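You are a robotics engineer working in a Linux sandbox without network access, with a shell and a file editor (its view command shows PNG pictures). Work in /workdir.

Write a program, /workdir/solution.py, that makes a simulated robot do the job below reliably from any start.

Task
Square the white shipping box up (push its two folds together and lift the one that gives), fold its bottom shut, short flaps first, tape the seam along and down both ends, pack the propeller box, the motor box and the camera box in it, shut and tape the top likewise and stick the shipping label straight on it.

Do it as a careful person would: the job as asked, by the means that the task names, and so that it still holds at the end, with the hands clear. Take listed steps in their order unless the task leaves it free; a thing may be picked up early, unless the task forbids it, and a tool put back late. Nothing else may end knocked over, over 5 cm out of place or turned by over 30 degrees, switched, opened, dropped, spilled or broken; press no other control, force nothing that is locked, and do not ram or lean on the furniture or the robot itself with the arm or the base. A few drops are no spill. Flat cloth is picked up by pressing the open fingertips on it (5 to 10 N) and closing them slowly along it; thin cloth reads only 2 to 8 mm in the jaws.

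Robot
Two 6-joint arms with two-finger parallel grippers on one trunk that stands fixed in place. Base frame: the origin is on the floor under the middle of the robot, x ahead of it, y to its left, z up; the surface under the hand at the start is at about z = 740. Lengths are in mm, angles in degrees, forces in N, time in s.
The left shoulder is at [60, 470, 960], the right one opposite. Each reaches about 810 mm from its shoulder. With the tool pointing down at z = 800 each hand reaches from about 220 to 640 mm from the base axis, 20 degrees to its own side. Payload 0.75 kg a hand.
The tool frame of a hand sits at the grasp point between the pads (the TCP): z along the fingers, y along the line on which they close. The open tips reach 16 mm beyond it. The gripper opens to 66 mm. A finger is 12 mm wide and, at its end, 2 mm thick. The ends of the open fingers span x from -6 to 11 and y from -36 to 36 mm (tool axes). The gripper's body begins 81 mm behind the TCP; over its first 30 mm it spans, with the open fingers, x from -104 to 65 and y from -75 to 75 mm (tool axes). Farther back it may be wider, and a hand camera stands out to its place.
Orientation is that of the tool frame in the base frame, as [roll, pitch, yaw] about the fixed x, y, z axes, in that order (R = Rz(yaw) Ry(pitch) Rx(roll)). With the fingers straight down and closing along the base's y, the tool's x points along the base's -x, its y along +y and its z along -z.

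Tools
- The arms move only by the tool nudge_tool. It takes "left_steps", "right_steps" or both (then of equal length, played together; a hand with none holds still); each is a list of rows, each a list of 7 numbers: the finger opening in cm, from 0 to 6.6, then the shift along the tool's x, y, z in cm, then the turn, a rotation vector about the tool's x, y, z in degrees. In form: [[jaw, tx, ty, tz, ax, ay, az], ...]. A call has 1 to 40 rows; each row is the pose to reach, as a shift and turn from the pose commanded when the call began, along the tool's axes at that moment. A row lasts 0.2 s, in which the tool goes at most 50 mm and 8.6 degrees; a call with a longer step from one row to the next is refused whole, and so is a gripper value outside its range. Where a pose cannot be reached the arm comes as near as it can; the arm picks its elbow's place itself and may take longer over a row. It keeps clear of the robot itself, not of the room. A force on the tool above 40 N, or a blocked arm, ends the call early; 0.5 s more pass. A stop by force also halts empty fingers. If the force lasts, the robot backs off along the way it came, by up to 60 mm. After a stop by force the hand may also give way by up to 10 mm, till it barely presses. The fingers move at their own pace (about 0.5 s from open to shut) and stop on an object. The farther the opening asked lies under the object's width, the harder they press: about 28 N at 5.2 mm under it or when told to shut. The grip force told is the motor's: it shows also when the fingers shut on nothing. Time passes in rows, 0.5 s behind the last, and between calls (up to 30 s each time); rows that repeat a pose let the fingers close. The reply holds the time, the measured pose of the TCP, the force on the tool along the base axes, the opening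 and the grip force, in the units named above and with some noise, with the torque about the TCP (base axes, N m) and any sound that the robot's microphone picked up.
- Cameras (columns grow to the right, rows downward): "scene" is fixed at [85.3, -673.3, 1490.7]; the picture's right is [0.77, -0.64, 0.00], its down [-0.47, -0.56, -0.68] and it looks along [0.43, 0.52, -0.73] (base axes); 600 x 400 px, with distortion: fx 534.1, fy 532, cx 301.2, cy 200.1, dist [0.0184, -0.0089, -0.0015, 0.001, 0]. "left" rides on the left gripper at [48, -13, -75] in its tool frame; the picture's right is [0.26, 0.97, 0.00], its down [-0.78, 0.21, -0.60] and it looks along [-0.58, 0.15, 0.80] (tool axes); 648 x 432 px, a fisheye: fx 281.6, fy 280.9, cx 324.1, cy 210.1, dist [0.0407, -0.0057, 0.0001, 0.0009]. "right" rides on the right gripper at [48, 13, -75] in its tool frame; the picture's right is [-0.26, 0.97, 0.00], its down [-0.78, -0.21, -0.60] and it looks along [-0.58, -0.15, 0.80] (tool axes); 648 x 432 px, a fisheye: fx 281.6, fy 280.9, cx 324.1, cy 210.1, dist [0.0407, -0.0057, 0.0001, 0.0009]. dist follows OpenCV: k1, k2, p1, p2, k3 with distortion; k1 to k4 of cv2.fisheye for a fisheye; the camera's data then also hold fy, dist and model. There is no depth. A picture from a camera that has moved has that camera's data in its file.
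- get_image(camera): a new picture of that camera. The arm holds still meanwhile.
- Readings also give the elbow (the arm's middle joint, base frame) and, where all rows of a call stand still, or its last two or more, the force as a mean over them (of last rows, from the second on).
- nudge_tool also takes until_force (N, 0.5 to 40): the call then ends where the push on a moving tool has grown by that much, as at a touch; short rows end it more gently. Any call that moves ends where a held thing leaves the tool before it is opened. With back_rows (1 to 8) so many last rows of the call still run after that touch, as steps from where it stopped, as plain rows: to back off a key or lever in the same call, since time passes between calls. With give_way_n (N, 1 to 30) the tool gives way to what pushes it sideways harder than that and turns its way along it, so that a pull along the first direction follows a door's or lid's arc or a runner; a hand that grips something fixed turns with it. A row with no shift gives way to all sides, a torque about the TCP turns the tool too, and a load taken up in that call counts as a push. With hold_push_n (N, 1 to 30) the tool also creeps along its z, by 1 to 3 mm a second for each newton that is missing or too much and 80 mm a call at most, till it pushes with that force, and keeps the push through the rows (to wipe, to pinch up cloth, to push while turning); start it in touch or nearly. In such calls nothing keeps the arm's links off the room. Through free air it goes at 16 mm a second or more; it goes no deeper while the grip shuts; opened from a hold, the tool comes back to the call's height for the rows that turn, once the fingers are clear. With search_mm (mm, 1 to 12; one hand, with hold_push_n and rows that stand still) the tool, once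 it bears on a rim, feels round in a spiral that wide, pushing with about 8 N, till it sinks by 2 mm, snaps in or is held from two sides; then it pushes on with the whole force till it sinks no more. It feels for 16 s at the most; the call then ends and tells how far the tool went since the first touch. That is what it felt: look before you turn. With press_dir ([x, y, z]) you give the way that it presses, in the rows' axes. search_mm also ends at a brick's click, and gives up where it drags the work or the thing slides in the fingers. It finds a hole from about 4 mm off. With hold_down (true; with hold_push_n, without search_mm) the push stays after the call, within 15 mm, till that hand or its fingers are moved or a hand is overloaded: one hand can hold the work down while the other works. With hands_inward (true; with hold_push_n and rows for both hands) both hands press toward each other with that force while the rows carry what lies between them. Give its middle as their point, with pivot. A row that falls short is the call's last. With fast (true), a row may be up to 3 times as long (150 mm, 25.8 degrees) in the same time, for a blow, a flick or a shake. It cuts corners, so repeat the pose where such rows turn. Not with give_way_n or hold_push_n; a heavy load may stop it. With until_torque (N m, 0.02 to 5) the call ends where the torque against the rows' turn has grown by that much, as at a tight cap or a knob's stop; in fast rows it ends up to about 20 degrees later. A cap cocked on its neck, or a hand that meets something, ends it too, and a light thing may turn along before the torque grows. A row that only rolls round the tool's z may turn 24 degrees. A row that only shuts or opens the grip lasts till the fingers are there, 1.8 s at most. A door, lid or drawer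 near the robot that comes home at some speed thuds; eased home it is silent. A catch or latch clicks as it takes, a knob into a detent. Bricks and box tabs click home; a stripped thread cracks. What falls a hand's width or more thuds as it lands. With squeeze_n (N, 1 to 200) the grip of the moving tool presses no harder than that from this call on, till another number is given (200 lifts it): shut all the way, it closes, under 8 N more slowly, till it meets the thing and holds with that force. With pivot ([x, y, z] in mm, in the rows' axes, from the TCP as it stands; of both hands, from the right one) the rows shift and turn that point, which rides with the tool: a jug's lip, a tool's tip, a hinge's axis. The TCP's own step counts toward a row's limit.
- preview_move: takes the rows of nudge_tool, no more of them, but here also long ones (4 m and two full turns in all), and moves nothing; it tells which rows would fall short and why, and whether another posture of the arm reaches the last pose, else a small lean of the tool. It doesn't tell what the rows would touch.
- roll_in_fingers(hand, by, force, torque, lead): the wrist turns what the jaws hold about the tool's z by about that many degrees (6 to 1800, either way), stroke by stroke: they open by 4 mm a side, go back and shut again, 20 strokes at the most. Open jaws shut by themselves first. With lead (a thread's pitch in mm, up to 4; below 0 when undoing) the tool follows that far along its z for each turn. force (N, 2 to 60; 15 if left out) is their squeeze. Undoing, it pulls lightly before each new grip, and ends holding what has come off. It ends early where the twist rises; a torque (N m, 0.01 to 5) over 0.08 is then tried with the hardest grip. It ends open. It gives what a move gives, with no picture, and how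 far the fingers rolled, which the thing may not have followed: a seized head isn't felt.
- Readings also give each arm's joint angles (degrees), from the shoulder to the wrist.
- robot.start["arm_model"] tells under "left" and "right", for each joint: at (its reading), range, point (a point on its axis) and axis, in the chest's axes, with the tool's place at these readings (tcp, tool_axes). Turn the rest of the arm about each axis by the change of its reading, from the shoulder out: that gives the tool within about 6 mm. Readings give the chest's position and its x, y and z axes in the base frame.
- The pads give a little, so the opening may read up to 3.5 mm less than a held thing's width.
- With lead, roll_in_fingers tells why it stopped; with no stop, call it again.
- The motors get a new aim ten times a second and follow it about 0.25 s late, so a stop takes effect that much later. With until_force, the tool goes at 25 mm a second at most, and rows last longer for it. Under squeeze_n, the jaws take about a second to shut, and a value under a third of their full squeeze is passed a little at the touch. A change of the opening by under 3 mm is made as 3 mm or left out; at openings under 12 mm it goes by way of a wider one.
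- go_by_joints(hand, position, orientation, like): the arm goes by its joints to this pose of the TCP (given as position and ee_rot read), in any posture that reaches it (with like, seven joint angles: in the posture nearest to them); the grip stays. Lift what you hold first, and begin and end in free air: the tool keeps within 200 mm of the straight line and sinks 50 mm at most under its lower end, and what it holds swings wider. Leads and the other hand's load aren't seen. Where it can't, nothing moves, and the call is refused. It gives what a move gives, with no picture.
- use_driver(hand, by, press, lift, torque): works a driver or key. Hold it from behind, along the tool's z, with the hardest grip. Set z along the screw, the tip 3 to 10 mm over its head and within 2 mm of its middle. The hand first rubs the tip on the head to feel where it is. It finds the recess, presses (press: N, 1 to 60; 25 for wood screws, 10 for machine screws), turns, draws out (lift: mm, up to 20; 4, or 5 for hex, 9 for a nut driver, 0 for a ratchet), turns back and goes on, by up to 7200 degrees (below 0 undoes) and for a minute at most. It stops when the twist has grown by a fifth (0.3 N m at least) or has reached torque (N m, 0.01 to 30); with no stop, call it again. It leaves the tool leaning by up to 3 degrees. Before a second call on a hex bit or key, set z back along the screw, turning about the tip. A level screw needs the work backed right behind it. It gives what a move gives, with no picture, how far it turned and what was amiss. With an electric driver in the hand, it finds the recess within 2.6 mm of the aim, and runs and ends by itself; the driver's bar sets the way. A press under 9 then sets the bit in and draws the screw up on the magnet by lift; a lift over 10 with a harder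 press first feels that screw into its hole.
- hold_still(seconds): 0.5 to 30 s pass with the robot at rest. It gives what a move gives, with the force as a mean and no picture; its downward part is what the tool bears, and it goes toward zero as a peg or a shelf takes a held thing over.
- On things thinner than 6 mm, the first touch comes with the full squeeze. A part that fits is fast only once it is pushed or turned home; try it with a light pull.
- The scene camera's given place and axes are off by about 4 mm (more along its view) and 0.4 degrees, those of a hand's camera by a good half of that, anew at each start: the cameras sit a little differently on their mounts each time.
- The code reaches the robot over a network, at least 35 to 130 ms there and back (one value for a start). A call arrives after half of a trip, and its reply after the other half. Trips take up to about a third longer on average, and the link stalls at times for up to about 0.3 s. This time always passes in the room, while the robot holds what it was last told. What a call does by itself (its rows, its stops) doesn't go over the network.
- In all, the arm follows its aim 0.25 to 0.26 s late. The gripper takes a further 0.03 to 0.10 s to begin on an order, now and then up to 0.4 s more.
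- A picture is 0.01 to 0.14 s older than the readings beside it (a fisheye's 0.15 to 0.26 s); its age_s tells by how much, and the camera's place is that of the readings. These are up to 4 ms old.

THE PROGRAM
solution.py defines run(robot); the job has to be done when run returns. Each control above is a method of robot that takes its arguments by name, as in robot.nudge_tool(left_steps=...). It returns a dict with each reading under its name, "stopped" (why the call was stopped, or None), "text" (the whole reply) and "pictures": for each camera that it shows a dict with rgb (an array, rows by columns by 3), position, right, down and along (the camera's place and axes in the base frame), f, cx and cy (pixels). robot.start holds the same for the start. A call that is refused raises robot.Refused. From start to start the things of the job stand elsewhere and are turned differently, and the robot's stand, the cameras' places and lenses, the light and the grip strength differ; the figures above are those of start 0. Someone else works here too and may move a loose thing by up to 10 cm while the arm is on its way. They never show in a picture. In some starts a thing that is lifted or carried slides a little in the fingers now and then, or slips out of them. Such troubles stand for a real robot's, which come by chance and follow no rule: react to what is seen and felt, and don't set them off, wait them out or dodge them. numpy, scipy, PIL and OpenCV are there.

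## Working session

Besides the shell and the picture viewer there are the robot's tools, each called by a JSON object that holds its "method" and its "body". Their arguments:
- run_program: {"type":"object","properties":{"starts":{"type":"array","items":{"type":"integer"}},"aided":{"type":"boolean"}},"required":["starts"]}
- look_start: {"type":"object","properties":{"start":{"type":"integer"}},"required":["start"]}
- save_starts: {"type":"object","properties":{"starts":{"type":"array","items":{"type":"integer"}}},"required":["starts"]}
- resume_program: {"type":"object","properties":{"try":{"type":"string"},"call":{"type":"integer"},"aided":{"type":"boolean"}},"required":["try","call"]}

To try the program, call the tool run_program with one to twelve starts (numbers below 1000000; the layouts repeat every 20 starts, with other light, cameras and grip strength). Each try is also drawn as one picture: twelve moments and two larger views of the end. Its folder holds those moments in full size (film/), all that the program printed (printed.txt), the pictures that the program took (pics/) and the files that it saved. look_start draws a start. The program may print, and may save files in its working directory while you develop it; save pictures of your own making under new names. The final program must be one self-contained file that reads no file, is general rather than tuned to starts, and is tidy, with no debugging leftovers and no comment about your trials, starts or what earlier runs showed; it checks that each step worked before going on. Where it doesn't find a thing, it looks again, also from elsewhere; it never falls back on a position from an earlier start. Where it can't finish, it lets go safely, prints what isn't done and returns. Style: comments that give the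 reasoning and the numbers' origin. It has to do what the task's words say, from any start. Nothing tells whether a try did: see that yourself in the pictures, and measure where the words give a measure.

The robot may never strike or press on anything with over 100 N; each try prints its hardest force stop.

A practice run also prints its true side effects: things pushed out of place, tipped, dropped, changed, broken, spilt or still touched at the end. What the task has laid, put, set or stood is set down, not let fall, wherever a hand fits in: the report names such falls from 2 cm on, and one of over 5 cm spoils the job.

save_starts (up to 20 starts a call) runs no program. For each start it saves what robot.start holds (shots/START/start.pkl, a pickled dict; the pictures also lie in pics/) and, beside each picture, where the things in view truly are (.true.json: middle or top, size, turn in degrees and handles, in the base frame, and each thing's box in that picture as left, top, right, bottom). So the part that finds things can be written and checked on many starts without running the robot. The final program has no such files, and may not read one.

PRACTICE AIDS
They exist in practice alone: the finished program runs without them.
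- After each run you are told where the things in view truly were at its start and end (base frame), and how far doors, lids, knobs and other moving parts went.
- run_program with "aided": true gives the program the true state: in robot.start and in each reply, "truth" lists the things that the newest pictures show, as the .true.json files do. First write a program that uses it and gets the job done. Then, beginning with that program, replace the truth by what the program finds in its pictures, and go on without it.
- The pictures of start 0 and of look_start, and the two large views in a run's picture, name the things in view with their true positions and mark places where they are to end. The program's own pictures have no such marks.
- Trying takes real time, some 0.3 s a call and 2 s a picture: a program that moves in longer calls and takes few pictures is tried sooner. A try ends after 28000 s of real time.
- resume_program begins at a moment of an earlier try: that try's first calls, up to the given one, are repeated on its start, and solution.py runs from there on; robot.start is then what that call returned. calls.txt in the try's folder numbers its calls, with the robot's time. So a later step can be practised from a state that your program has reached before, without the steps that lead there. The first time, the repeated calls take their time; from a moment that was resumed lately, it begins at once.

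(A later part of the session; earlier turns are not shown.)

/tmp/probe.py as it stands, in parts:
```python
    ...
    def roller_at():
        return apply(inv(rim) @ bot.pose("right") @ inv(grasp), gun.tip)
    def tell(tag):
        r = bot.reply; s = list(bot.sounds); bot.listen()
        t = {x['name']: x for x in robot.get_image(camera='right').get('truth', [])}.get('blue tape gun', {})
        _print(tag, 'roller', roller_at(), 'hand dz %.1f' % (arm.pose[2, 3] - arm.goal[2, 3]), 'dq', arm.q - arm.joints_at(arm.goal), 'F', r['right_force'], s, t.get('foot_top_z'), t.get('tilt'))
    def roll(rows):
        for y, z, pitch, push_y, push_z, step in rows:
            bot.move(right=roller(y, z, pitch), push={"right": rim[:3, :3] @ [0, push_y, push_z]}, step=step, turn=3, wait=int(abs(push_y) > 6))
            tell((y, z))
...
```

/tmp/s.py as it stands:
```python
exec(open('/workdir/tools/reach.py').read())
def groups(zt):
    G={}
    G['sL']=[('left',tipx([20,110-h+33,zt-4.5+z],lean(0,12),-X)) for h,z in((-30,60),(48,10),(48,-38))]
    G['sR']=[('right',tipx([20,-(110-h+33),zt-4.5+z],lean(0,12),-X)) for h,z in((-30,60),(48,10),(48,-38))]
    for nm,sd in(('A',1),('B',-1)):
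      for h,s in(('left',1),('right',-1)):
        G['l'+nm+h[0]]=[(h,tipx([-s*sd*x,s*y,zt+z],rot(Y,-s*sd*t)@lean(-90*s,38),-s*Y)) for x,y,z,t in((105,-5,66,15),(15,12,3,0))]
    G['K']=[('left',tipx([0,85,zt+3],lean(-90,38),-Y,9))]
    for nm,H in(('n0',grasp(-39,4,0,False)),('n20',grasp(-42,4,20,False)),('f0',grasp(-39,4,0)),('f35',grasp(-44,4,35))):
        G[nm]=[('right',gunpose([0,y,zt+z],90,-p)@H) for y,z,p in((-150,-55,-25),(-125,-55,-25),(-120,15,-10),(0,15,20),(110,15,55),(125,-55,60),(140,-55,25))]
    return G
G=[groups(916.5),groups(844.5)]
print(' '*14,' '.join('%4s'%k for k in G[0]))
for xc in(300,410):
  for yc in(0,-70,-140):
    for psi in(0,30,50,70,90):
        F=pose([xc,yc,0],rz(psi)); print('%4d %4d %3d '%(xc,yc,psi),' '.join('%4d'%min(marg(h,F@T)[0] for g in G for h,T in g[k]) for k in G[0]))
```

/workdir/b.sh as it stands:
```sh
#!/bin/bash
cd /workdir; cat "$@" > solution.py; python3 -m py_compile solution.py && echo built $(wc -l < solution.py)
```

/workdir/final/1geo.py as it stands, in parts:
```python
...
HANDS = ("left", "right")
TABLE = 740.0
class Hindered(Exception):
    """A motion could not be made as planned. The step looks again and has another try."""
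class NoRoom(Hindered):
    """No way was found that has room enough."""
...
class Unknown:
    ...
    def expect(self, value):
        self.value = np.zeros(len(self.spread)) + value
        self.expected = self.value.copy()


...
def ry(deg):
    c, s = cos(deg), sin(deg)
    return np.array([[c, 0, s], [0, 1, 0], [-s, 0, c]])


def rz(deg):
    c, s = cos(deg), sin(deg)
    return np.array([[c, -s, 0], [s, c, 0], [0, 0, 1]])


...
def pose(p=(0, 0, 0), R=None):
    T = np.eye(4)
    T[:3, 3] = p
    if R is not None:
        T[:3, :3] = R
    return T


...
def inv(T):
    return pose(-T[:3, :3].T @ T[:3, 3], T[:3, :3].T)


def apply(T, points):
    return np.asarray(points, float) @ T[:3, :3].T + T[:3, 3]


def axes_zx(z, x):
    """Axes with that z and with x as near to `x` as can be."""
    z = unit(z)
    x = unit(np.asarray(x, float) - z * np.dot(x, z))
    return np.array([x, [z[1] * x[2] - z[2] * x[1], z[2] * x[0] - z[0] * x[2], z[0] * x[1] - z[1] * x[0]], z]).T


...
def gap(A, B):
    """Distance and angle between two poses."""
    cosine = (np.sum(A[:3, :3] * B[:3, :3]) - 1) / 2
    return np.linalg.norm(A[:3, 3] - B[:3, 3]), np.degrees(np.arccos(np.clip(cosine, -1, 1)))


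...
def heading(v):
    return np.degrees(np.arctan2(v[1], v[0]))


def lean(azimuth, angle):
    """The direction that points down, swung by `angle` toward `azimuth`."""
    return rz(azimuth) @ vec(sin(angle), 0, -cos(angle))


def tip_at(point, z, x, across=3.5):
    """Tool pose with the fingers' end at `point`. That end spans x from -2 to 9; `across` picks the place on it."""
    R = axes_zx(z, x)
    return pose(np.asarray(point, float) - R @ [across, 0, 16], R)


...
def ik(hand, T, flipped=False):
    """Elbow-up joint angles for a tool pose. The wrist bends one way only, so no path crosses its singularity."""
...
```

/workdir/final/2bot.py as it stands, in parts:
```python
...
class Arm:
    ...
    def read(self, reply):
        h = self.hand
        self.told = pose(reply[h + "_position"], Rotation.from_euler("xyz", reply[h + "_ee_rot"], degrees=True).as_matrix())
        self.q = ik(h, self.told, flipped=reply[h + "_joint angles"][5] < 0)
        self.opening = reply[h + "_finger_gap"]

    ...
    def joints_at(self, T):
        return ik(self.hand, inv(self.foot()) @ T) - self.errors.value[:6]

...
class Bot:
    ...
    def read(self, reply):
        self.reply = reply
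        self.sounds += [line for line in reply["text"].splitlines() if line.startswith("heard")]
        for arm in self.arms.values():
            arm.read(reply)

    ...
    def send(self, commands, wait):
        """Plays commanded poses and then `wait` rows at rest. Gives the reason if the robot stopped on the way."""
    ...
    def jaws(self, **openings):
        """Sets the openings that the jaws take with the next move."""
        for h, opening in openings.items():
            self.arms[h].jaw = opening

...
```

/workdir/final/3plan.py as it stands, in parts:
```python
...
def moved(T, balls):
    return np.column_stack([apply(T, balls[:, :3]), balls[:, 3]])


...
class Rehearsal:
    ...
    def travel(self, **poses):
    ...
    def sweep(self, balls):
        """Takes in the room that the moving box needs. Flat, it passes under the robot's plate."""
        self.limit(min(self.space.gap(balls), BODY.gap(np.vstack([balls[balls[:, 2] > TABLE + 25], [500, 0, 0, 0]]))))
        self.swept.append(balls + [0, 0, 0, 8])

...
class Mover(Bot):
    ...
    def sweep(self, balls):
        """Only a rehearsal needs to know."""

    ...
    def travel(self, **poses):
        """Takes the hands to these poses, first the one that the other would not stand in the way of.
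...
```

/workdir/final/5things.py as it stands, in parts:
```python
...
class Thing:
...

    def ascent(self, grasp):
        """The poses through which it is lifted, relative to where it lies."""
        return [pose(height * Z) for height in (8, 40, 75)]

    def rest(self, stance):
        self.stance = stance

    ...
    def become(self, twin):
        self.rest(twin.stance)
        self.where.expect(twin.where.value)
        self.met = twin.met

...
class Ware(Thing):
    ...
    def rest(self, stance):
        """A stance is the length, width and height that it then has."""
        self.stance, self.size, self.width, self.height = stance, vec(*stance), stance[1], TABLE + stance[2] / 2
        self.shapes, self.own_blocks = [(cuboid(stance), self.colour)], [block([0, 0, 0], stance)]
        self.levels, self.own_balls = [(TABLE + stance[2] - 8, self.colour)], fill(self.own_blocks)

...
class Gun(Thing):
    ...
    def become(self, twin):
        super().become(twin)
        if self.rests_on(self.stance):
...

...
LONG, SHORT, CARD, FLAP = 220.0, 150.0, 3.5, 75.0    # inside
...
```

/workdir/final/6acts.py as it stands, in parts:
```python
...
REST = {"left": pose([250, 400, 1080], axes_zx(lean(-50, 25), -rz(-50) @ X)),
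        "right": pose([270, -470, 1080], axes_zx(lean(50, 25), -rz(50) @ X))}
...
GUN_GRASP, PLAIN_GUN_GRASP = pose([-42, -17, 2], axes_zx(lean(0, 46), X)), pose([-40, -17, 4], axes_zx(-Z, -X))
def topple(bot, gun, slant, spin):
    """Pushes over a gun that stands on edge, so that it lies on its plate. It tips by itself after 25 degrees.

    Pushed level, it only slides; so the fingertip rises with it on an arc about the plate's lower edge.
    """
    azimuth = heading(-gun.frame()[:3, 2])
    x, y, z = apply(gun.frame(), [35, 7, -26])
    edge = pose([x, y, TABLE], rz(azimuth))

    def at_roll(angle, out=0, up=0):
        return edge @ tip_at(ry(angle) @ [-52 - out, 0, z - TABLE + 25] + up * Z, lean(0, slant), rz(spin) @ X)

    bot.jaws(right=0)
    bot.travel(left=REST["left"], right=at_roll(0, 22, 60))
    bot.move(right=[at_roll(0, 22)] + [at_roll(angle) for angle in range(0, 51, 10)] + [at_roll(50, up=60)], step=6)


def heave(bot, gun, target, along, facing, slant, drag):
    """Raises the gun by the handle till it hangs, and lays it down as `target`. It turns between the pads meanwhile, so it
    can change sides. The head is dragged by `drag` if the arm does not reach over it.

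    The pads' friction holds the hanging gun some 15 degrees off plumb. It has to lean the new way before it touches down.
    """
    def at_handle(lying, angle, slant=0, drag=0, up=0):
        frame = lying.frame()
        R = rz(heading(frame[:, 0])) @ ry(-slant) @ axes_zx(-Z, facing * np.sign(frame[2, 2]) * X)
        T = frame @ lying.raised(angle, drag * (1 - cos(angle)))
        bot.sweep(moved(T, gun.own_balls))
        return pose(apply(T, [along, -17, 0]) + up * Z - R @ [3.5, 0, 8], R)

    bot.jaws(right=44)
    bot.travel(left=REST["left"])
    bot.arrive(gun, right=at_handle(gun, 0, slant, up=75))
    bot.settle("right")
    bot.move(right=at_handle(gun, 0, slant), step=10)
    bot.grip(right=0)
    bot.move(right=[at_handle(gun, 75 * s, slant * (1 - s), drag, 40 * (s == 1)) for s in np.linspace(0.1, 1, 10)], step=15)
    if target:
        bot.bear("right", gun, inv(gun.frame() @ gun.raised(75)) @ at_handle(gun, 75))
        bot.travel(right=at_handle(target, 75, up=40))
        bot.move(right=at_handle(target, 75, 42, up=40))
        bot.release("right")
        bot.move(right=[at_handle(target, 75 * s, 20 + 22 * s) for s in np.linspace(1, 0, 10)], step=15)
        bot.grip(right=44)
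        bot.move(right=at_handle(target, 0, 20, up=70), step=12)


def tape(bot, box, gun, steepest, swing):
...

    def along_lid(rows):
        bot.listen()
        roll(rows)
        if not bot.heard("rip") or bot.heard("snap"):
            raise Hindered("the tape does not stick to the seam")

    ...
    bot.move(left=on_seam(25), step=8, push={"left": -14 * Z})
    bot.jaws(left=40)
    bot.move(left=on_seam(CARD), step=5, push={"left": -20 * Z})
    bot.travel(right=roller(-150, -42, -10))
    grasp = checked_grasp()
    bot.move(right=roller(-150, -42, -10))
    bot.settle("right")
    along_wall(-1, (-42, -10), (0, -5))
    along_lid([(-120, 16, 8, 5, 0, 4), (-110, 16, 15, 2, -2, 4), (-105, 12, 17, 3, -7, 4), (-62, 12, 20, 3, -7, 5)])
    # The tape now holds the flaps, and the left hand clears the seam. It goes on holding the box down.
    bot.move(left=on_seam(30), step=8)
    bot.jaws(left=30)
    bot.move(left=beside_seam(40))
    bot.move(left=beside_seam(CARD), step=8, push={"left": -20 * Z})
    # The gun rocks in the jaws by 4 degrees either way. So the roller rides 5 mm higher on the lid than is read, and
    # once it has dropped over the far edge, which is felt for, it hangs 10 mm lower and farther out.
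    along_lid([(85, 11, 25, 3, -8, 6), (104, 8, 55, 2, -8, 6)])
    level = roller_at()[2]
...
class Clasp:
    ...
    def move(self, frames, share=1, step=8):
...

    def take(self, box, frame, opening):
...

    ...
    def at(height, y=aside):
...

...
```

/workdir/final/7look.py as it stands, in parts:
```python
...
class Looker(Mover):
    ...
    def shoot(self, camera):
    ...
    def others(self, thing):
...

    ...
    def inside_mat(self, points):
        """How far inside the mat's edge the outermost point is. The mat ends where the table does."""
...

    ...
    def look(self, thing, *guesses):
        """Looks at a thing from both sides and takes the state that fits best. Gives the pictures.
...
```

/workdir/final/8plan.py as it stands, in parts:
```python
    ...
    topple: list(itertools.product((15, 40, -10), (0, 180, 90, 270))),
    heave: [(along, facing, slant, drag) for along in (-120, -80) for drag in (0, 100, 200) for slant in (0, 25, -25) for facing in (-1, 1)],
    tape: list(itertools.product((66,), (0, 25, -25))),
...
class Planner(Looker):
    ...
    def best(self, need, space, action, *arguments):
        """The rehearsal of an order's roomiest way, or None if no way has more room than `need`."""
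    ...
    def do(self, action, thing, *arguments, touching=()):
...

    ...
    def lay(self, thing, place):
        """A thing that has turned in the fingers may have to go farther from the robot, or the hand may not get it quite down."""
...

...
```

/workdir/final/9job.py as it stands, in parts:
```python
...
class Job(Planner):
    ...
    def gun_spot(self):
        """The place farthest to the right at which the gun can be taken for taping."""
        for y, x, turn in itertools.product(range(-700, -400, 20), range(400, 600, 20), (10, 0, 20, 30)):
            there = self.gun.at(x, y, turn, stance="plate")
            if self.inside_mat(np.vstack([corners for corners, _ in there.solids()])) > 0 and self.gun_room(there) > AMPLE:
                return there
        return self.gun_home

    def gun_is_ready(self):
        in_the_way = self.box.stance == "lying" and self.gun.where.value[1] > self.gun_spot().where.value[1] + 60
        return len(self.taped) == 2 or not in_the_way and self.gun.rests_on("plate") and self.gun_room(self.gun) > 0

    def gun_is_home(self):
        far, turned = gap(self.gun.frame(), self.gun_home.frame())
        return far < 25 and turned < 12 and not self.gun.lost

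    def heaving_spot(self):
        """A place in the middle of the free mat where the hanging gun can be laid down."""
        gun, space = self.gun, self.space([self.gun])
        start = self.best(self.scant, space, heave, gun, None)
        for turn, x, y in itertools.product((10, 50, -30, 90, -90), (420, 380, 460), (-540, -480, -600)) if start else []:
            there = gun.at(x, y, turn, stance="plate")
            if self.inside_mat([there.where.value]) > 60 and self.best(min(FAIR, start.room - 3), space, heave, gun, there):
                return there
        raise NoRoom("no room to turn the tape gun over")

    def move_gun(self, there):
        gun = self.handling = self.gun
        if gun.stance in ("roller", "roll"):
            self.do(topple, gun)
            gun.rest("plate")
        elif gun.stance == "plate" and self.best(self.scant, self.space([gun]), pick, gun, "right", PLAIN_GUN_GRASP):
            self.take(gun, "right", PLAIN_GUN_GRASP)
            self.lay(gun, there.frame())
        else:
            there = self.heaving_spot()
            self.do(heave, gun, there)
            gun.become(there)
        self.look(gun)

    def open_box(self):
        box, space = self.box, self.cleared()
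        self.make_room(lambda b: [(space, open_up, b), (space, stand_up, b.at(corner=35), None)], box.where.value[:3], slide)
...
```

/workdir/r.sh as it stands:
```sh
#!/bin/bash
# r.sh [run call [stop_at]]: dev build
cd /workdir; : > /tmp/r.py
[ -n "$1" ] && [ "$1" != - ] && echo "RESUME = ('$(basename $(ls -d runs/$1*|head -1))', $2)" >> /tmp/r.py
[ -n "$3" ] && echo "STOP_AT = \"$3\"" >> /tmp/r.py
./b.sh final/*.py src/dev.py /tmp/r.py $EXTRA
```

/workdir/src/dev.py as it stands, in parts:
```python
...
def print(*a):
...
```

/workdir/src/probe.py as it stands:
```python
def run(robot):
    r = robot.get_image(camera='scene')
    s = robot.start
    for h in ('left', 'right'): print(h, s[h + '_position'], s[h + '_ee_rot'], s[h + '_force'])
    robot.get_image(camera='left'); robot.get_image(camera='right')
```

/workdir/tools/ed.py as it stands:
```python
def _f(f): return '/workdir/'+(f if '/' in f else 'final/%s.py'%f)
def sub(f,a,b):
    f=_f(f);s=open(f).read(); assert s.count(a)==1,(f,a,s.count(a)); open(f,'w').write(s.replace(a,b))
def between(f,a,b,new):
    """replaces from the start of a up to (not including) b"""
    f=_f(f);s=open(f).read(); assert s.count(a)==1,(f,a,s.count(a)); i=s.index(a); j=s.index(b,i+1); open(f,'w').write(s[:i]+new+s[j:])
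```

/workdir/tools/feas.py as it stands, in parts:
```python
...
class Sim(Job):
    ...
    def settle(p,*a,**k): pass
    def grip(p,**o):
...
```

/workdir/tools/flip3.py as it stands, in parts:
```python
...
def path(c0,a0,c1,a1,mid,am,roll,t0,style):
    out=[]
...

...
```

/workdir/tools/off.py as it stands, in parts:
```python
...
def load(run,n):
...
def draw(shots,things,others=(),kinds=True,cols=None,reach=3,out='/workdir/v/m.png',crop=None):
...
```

View /workdir/v/m.png

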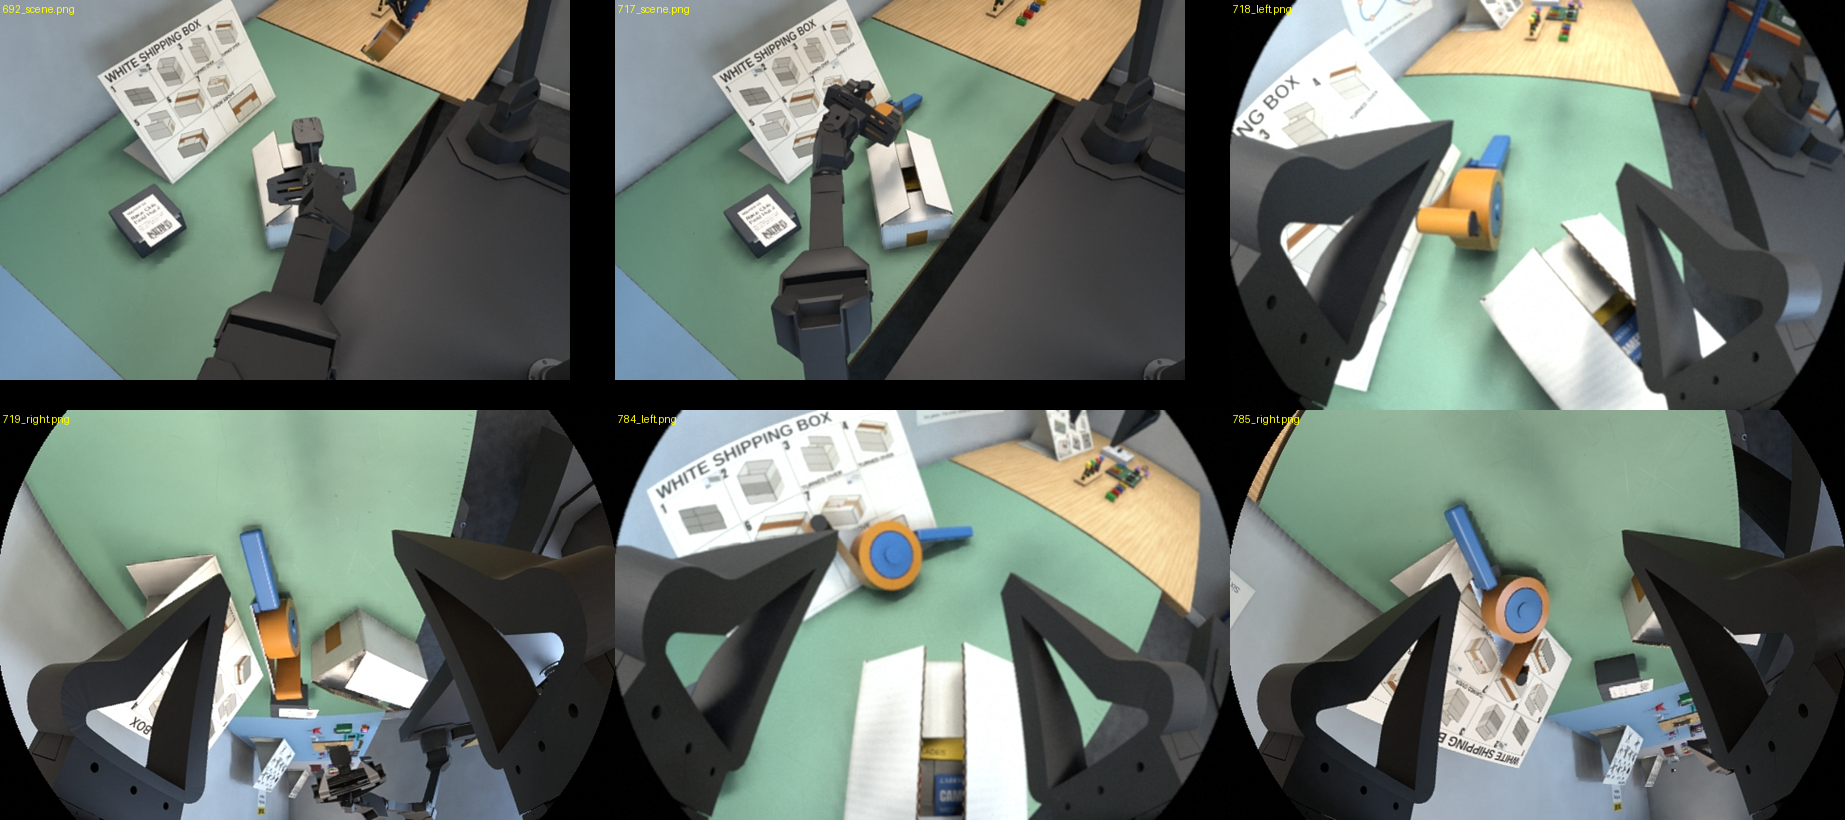

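```bash
cd /workdir && python3 - <<'E'
s=open('/tmp/probe.py').read()
s=s[:s.index("BODY_ = ")]+'''BODY_ = """
_print(robot.start['text'])
_print('assumed cmd', arm.cmd[:3,3], Rotation.from_matrix(arm.cmd[:3,:3]).as_euler('xyz',degrees=True), 'told', arm.told[:3,3], 'q', arm.q, ik('right', arm.cmd))
bot.send({'right': [arm.cmd]}, 2); tell('null')
roll([(-120, 16, 8, 5, 0, 4)])
_print('cmd', arm.cmd[:3,3], 'told', arm.told[:3,3], arm.q, ik('right', arm.cmd))
_print(bot.reply['text'])
"""
'''
open('/tmp/probe.py','w').write(s)
E
EXTRA=/tmp/probe.py ./r.sh
```

```text
built 2719
```

{"method": "resume_program", "body": {"try": "180_start219", "call": 372, "aided": true}}

```text
start 219: the program ran to its end; ended at 667 s after 5 calls; force stops 0; side effects: parcel back bottom is still touched; parcel front bottom is still touched; parcel gun is still touched; picture: runs/184_start219/film.png
truly, at the start (base frame, mm): propeller box middle [526.0, 59.0, 755.0], turned 62.0 degrees; white shipping box inside top [444.0, -234.0, 818.0], turned -82.0 degrees; motor box middle [366.0, -2.0, 760.0], turned -138.0 degrees; camera box middle [384.0, 172.0, 757.0], turned 84.0 degrees; shipping label middle [635.0, 107.0, 815.0], turned -82.0 degrees; white shipping box left bottom flap middle [399.0, -205.0, 748.0], turned to 0.0 degrees (shut 90.0, open 0.0); white shipping box front bottom flap middle [401.0, -240.0, 742.0], turned to 0.0 degrees (shut 90.0, open 0.0); speed controller deck middle [425.0, 660.0, 752.0], turned -90.0 degrees; white shipping box left wall middle [483.0, -193.0, 748.0], turned to 2.0 degrees (shut 90.0, open 0.0); white shipping box back bottom flap middle [422.0, -389.0, 751.0], turned to 0.0 degrees (shut 90.0, open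 0.0); purple flight controller middle [380.0, 550.0, 745.0], turned -90.0 degrees; gold thumb nut middle [375.0, 781.0, 747.0], turned -90.0 degrees; white shipping box back wall middle [510.0, -376.0, 751.0], turned to 178.0 degrees (shut 90.0, open 0.0); white shipping box right bottom flap middle [431.0, -423.0, 744.0], turned to -0.0 degrees (shut 90.0, open 0.0); top plate middle [483.0, 540.0, 747.0], turned -90.0 degrees; white shipping box left top flap middle [567.0, -181.0, 748.0], turned to 0.0 degrees (shut 90.0, open 0.0)
truly, at the end (base frame, mm): white shipping box middle [378.0, -104.0, 866.0], turned -28.0 degrees; propeller box middle [493.0, 281.0, 755.0], turned -1.0 degrees; white shipping box inside top [414.0, -36.0, 911.0], turned -28.0 degrees; motor box middle [371.0, 281.0, 760.0], turned -90.0 degrees; camera box middle [384.0, 172.0, 757.0], turned 84.0 degrees; shipping label middle [636.0, 107.0, 819.0], turned -82.0 degrees; white shipping box left bottom flap middle [351.0, -5.0, 913.0], turned to 90.1 degrees (shut 90.0, open 0.0); white shipping box left wall middle [318.0, 14.0, 866.0], turned to 87.4 degrees (shut 90.0, open 0.0); blue tape gun middle [553.0, -99.0, 1030.0], turned -54.0 degrees; white shipping box front bottom flap middle [396.0, -70.0, 917.0], turned to 90.3 degrees (shut 90.0, open 0.0); white shipping box back bottom flap middle [437.0, -5.0, 917.0], turned to 90.3 degrees (shut 90.0, open 0.0); white shipping box back wall middle [455.0, 29.0, 866.0], turned to 92.6 degrees (shut 90.0, open 0.0); white shipping box left top flap middle [318.0, 14.0, 781.0], turned to 0.2 degrees (shut 90.0, open 0.0); white shipping box right bottom flap middle [483.0, -70.0, 913.0], turned to 90.0 degrees (shut 90.0, open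 0.0); white shipping box front top flap middle [380.0, -102.0, 778.0], turned to 3.9 degrees (shut 90.0, open 0.0); white shipping box back top flap middle [456.0, 31.0, 778.0], turned to -2.4 degrees (shut 90.0, open 0.0)
truly, parts that move: white shipping box left bottom flap turns from 90 (shut) to 0 (open) degrees: 0 at the start, 0 to 90.1 on the way, 90.1 at the end; white shipping box front bottom flap turns from 90 (shut) to 0 (open) degrees: 0 at the start, 0 to 90.3 on the way, 90.3 at the end; white shipping box left wall turns from 90 (shut) to 0 (open) degrees: 2 at the start, 2 to 87.4 on the way, 87.4 at the end; white shipping box back bottom flap turns from 90 (shut) to 0 (open) degrees: 0 at the start, 0 to 90.3 on the way, 90.3 at the end; white shipping box back wall turns from 90 (shut) to 0 (open) degrees: 178 at the start, 92.6 to 178 on the way, 92.6 at the end; white shipping box right bottom flap turns from 90 (shut) to 0 (open) degrees: -0 at the start, -0 to 90 on the way, 90 at the end; white shipping box left top flap turns from 90 (shut) to 0 (open) degrees: 0 at the start, 0 to 0.2 on the way, 0.2 at the end; white shipping box front top flap turns from 90 (shut) to 0 (open) degrees: 4 at the start, 3.9 to 4 on the way, 3.9 at the end
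start roller [   1.4 -107.2   -8.3] hand dz -9.2 dq [ 0.6  3.3 -4.7 -0.2  2.8  1.3] F [-8.5, -13.1, -9.0] ['heard: rip, rip'] [886.0, 1195.0] 88
t: 663.1
left_position: [327.3, 3.3, 938.7]
left_ee_rot: [178.0, 40.6, 148.4]
left_force: [-4.8, 2.9, 21.6]
left_moment: [0.11, -0.01, 0.06]
left_finger_gap: 39.1
left_grip_force: 0.1
left_joint angles: [69.3, 20.7, 0.0, 94.8, -42.0, 39.5, 65.6]
left_elbow: [116.9, 319.0, 1219.9]
right_position: [558.3, -108.1, 1082.3]
right_ee_rot: [175.6, 33.3, -120.0]
right_force: [-8.5, -13.1, -9.0]
right_moment: [-0.45, -0.84, 0.06]
right_finger_gap: 23.0
right_grip_force: 24.0
right_joint angles: [29.6, 41.9, 0.0, 27.7, 20.2, 83.5, -29.2]
right_elbow: [273.2, -348.9, 1144.0]
right joints allow a turn about the tool's z of: [200.0, -140.0]
chest position: [-0.1, -0.2, 960.0]
chest axes: [[1.0, 0.0, 0.0002], [0.0, 1.0, 0.0], [-0.0002, 0.0, 1.0]]
heard: rip, rip
assumed cmd [ 536.1 -104.6 1143.2] [ 177.4   39.5 -118.1] told [ 558.3 -108.1 1082.3] q [ 29.6  41.8  27.7  20.2  83.4 -29.2] [ 30.4  34.3  31.5  22.   80.9 -29.3]
null roller [   2.  -106.9  -10.3] hand dz -11.3 dq [ 0.7  3.6 -5.  -0.4  2.9  1.7] F [-5.1, -9.9, -7.8] [] [886.0, 1194.0] 88
(-120, 16) roller [  -0.7 -105.9  -29.8] hand dz -47.3 dq [ 0.7  6.6 -3.9  0.2  3.1  1.7] F [24.5, 14.9, 4.3] ['heard: rip'] [866.0, 1194.0] 85
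cmd [ 511.9  -94.9 1153.8] told [ 532.3  -84.5 1068.2] [ 36.9  34.1  43.4   7.6  72.8 -28.3] [ 37.1  24.   47.2   8.1  69.3 -29.3]
t: 667.3
left_position: [327.4, 3.3, 938.7]
left_ee_rot: [178.0, 40.6, 148.4]
left_force: [-2.7, 2.5, 21.4]
left_moment: [0.13, 0.0, 0.07]
left_finger_gap: 39.1
left_grip_force: 0.0
left_joint angles: [69.3, 20.7, 0.0, 94.8, -42.0, 39.4, 65.6]
left_elbow: [116.9, 319.0, 1219.9]
right_position: [532.3, -84.5, 1068.2]
right_ee_rot: [-172.0, 29.7, -113.0]
right_force: [24.5, 14.9, 4.3]
right_moment: [-0.32, -0.2, 0.12]
right_finger_gap: 22.8
right_grip_force: 23.9
right_joint angles: [36.9, 34.1, 0.0, 43.4, 7.5, 72.8, -28.4]
right_elbow: [234.0, -339.0, 1175.0]
right joints allow a turn about the tool's z of: [200.0, -140.0]
chest position: [0.0, -0.2, 960.0]
chest axes: [[1.0, 0.0, 0.0002], [0.0, 1.0, 0.0], [-0.0002, 0.0, 1.0]]
heard: rip
```

```bash
cd /workdir && python3 - <<'E'
exec(open('/workdir/tools/ed.py').read())
sub('6acts','''    def along_lid(rows):
''','''    def up_to_lid():
        """Reaching far, the arm can trail by 2 cm. So it rises until the roller's axis is read to be above the lid."""
        aim = 16
        for _ in range(5):
            roll([(-120, aim, 8, 5, 0, 4)])
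            short = CARD + 2 - roller_at()[2]
            if short < 0:
                break
            aim += min(short + 3, 15)
        return aim

    def along_lid(rows):
''')
sub('6acts','''    along_lid([(-120, 16, 8, 5, 0, 4), (-110, 16, 15, 2, -2, 4), (-105, 12, 17, 3, -7, 4), (-62, 12, 20, 3, -7, 5)])
''','''    along_lid([(-110, up_to_lid(), 15, 2, -2, 4), (-105, 12, 17, 3, -7, 4), (-62, 12, 20, 3, -7, 5)])
    if roller_at()[1] < -80:
        raise Hindered("the tape gun has not got over the box's edge")
''')
sub('6acts','''    azimuth = heading(-gun.frame()[:3, 2])
    x, y, z = apply(gun.frame(), [35, 7, -26])
    edge = pose([x, y, TABLE], rz(azimuth))

    def at_roll(angle, out=0, up=0):
        return edge @ tip_at(ry(angle) @ [-52 - out, 0, z - TABLE + 25] + up * Z, lean(0, slant), rz(spin) @ X)
''','''    edge, height = gun.tipping_edge(), apply(gun.frame(), [35, 7, -26])[2] - TABLE + 25

    def at_roll(angle, out=0, up=0):
        return edge @ tip_at(ry(angle) @ [-52 - out, 0, height] + up * Z, lean(0, slant), rz(spin) @ X)
''')
sub('6acts','''def heave(bot, gun, target,''','''def tow(bot, gun, bearing, distance, along, facing, slant):
    """Draws the gun over the table by its handle, out of a place where it leans on something or has no room to fall."""
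    def at_handle(drawn, up):
        frame = gun.towed(bearing, drawn)
        R = rz(heading(frame[:, 0])) @ ry(-slant) @ axes_zx(-Z, facing * X)
        return pose(apply(frame, [along, -17, 0]) + up * Z - R @ [3.5, 0, 8], R)

    bot.jaws(right=60)
    bot.travel(left=REST["left"], right=at_handle(0, 75))
    bot.settle("right")
    bot.move(right=at_handle(0, 0), step=10)
    bot.grip(right=0)
    way = np.linspace(0, distance, 7)
    bot.move(right=[at_handle(drawn, 15) for drawn in way] + [at_handle(distance, 0)], step=10, turn=4)
    # At first it touches what it leans on.
    for drawn in way[way > 90]:
        bot.sweep(moved(gun.towed(bearing, drawn), gun.own_balls))
    bot.grip(right=60)
    bot.move(right=at_handle(distance, 70), step=12)


def heave(bot, gun, target,''')
sub('5things','''    def ascent(self, grasp):
        """A weak grip''','''    def tipping_edge(self):
        """Where the plate of a gun that stands on edge meets the table. Its x points the way that the gun has to fall."""
        return pose([*apply(self.frame(), [35, 7, -26])[:2], TABLE], rz(heading(-self.frame()[:3, 2])))

    def towed(self, bearing, distance):
        """Its pose once the handle is drawn that far, `bearing` off the way it points. The head swings in like a trailer."""
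        frame = self.frame()
        handle = apply(frame, [-120, -17, 0])
        drawn = distance * rz(heading(-frame[:, 0]) + bearing) @ X
        return pose(handle + drawn, rz(bearing * (1 - np.exp(-distance / 150)))) @ pose(-handle) @ frame

    def ascent(self, grasp):
        """A weak grip''')
sub('8plan','''    heave: [(along''','''    tow: list(itertools.product((-120, -90), (-1, 1), (0, 25, -25))),
    heave: [(along''')
sub('9job','''                return there
        raise NoRoom("no room to turn the tape gun over")

    def move_gun(self, there):
        gun = self.handling = self.gun
        if gun.stance in ("roller", "roll"):
            self.do(topple, gun)
            gun.rest("plate")
        elif gun.stance == "plate" and self.best(self.scant, self.space([gun]), pick, gun, "right", PLAIN_GUN_GRASP):
            self.take(gun, "right", PLAIN_GUN_GRASP)
            self.lay(gun, there.frame())
        else:
            there = self.heaving_spot()
            self.do(heave, gun, there)
            gun.become(there)
        self.look(gun)
''','''                return there
        return None

    def gun_freedom(self, frame):
        """How far the gun at this pose is from the other things, or its middle from the mat's edge."""
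        return min(self.space([self.gun]).gap(moved(frame, self.gun.own_balls)), self.inside_mat([frame[:3, 3]]) - 40)

    def towing_course(self):
        """The bearing and distance that get the gun freer, or None. On edge, it needs 110 mm of room to fall."""
        gun = self.gun
        courses = itertools.product((0, 30, -30, 60, -60, 90, -90), (120, 180, 240))
        freedom = {course: min(self.gun_freedom(gun.towed(*course)), 120) for course in courses}
        freer = [course for course in sorted(freedom, key=lambda course: -freedom[course]) if freedom[course] > self.gun_freedom(gun.frame()) + 20]
        return next((course for course in freer if self.best(self.scant, self.space([gun]), tow, gun, *course)), None)

    def move_gun(self, there):
        """Takes the gun there, or after a fall one step nearer to lying on its plate in the open."""
        gun = self.handling = self.gun
        space, edge, on_edge = self.space([gun]), gun.tipping_edge(), gun.stance in ("roller", "roll")
        falls_free = on_edge and self.gun_freedom(edge @ pose(R=ry(90)) @ inv(edge) @ gun.frame()) > 0 and self.best(self.scant, space, topple, gun)
        if gun.stance == "plate" and self.best(self.scant, space, pick, gun, "right", PLAIN_GUN_GRASP):
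            self.take(gun, "right", PLAIN_GUN_GRASP)
            self.lay(gun, there.frame())
        elif not on_edge and (spot := self.heaving_spot()):
            self.do(heave, gun, spot)
            gun.become(spot)
        elif not falls_free and (course := self.towing_course()):
            self.do(tow, gun, *course)
            frame = gun.towed(*course)
            gun.become(gun.at(*frame[:2, 3], heading(frame[:, 0]), stance=gun.stance))
        elif on_edge:
            self.do(topple, gun)
            gun.rest("plate")
        else:
            raise NoRoom("no room to take the tape gun")
        self.look(gun)
''')
E
awk '$2>1080 && $2<1500 && $4=="get_image"{printf "%s:%s ", $1,$2}' runs/180_start214/calls.txt; echo; grep STEP runs/181_start214/out.txt | tail -4
cat > /tmp/b.py <<'E'
exec(open('/workdir/tools/off.py').read())
import time
n=int([l for l in open('/workdir/runs/181_start214/out.txt') if 'tape the top' in l][0].split()[1])
job=load('181_start214',n); gun=job.gun
job.box.where.expect([387.5,-100,46,90]); print(job.box.where.value)
def pic(f):
    f='/workdir/runs/180_start214/pics/'+f
    p=json.load(open(f+'.json')); p['rgb']=np.array(Image.open(f+'.png').convert('RGB')); p.setdefault('model','pinhole')
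    class R:
        def get_image(s,camera): return {'pictures':{camera:p}}
    job.robot=R(); return job.shoot(f.split('_')[-1])
names=sorted((os.path.basename(f)[:-4] for f in glob.glob('/workdir/runs/180_start214/pics/*.png')),key=lambda s:int(s.split('_')[0]))
def between(a,b): return [pic(x) for x in names if a<=int(x.split('_')[0])<=b]
for views,tour in (((717,719),(723,765)),((783,785),(789,831))):
    for h in HANDS: job.arms[h].q=job.arms[h].joints_at(REST[h])
    job.views=lambda *a: between(*views); job.tour=lambda: (print('tour'), between(*tour))[1]
    gun.where.expect([480,-300,80,*gun.where.value[3:]]); gun.rest('plate')
    t=time.time(); shots=job.look(gun); print(gun.stance,gun.where.value,'met %.2f'%gun.met,'%.0fs'%(time.time()-t))
    for h in HANDS: job.arms[h].q=job.arms[h].joints_at(REST[h])
    e=gun.tipping_edge(); sp=job.space([gun])
    c=job.towing_course()
    print(' free',job.gun_freedom(gun.frame()),'fallen',job.gun_freedom(e@pose(R=ry(90))@inv(e)@gun.frame()),'course',c, c and (job.gun_freedom(gun.towed(*c)), job.best(-99,sp,tow,gun,*c).room, job.best(-99,sp,tow,gun,*c).way),'%.0fs'%(time.time()-t))
for k,s in enumerate(shots): s.n=k
draw(shots[:3],[gun],job.others(gun),kinds=False,cols=3)
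E
rm -f v/m.png; python3 /tmp/b.py
```

```text
672:1114.6 673:1114.7 674:1114.8 677:1123.7 678:1123.8 679:1123.9 683:1138.8 685:1140.7 687:1144.7 689:1147.2 691:1150.9 693:1155.4 695:1158.1 697:1164.0 699:1167.0 701:1169.6 703:1173.9 706:1179.7 708:1182.4 710:1185.6 712:1191.7 714:1194.5 716:1201.0 718:1204.3 720:1208.1 722:1213.3 724:1220.0 732:1277.3 733:1277.4 734:1277.5 742:1311.3 743:1311.4 744:1311.5 748:1326.9 750:1328.9 752:1333.0 754:1335.5 756:1339.3 758:1343.7 760:1346.4 762:1352.5 764:1355.5 766:1358.0 768:1362.3 771:1368.1 773:1370.6 775:1373.8 777:1380.0 779:1382.7 781:1389.0 783:1392.4 785:1396.2 787:1401.4 789:1408.3 792:1443.9 793:1444.0 794:1444.1 797:1452.6 798:1452.7 799:1452.8 807:1485.5 808:1485.6 809:1485.7 
STEP 616 fold the top's long flaps t=1021 cpu=64
STEP 634 tape the top t=1050 cpu=66
STEP 723 stick the label on t=1214 cpu=70
STEP 774 put the tape gun back t=1301 cpu=71
[ 387.5 -100.    46.    90. ]
tour
roll [ 575.2 -277.3   96.5   48.   -21.   -90. ] met 0.65 61s
 free 44.32079627629102 fallen -30.53158803519461 course (-60, 240) (np.float64(128.50159654820075), np.float64(38.5251516027165), (-120, -1, 0)) 61s
tour
roll [ 674.3 -280.6   84.    53.9  -19.4  -57.9] met 0.71 58s
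 free -22.818640837383164 fallen 2.9155414754175695 course None None 58s
```

View /workdir/v/m.png

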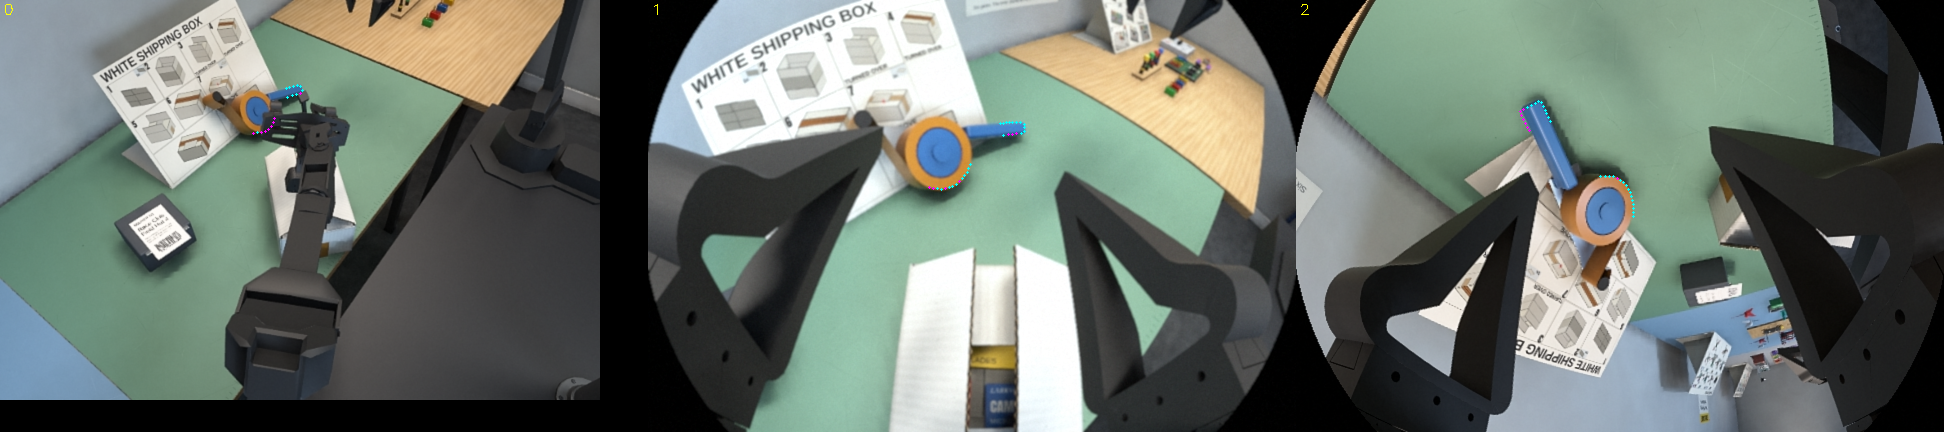

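```bash
cd /workdir; cat r.sh; cat b.sh; cat /tmp/probe.py; wc -l final/*.py
```

```text
#!/bin/bash
# r.sh [run call [stop_at]]: dev build
cd /workdir; : > /tmp/r.py
[ -n "$1" ] && [ "$1" != - ] && echo "RESUME = ('$(basename $(ls -d runs/$1*|head -1))', $2)" >> /tmp/r.py
[ -n "$3" ] && echo "STOP_AT = \"$3\"" >> /tmp/r.py
./b.sh final/*.py src/dev.py /tmp/r.py $EXTRA
#!/bin/bash
cd /workdir; cat "$@" > solution.py; python3 -m py_compile solution.py && echo built $(wc -l < solution.py)

def run(robot):
    job = Dev.__new__(Dev)
    d = Unpick(open('/workdir/runs/181_start219/state354.pkl', 'rb')).load(); d['robot'] = Count(robot); job.__dict__.update(d); job.robot.n = 372
    bot = job; job.read(robot.start); gun = job.gun; arm = job.arms['right']
    rim = job.box.at(414.5, -39, 62).rim()
    grasp = pose([-43, -17, 2.1], GUN_GRASP[:3, :3] @ ry(8.2))
    gun.taken_by(arm, inv(grasp)); arm.jaw = arm.jaw_sent = 0
    def roller(y, z, pitch):
        return rim @ pose([0, y, z], np.column_stack([-Z, -Y, -X]) @ rz(pitch)) @ pose(-gun.tip) @ grasp
    def roller_at():
        return apply(inv(rim) @ bot.pose("right") @ inv(grasp), gun.tip)
    def tell(tag):
        r = bot.reply; s = list(bot.sounds); bot.listen()
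        t = {x['name']: x for x in robot.get_image(camera='right').get('truth', [])}.get('blue tape gun', {})
        _print(tag, 'roller', roller_at(), 'hand dz %.1f' % (arm.pose[2, 3] - arm.goal[2, 3]), 'dq', arm.q - arm.joints_at(arm.goal), 'F', r['right_force'], s, t.get('foot_top_z'), t.get('tilt'))
    def roll(rows):
        for y, z, pitch, push_y, push_z, step in rows:
            bot.move(right=roller(y, z, pitch), push={"right": rim[:3, :3] @ [0, push_y, push_z]}, step=step, turn=3, wait=int(abs(push_y) > 6))
            tell((y, z))
    arm.trim = np.zeros(6); arm.push = rim[:3, :3] @ [0, 8, 3]
    arm.goal = roller(-114, 0, -5); q = arm.joints_at(arm.goal)
    arm.cmd = arm.command(q, arm.joints_at(roller(-114, -4, -5.5)), arm.push)
    tell('start')
    exec(BODY_, globals(), dict(locals()))
BODY_ = """
_print(robot.start['text'])
_print('assumed cmd', arm.cmd[:3,3], Rotation.from_matrix(arm.cmd[:3,:3]).as_euler('xyz',degrees=True), 'told', arm.told[:3,3], 'q', arm.q, ik('right', arm.cmd))
bot.send({'right': [arm.cmd]}, 2); tell('null')
roll([(-120, 16, 8, 5, 0, 4)])
_print('cmd', arm.cmd[:3,3], 'told', arm.told[:3,3], arm.q, ik('right', arm.cmd))
_print(bot.reply['text'])
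"""
   201 final/1geo.py
   201 final/2bot.py
   290 final/3plan.py
   322 final/4see.py
   337 final/5things.py
   577 final/6acts.py
   205 final/7look.py
   169 final/8plan.py
   329 final/9job.py
  2631 total
```

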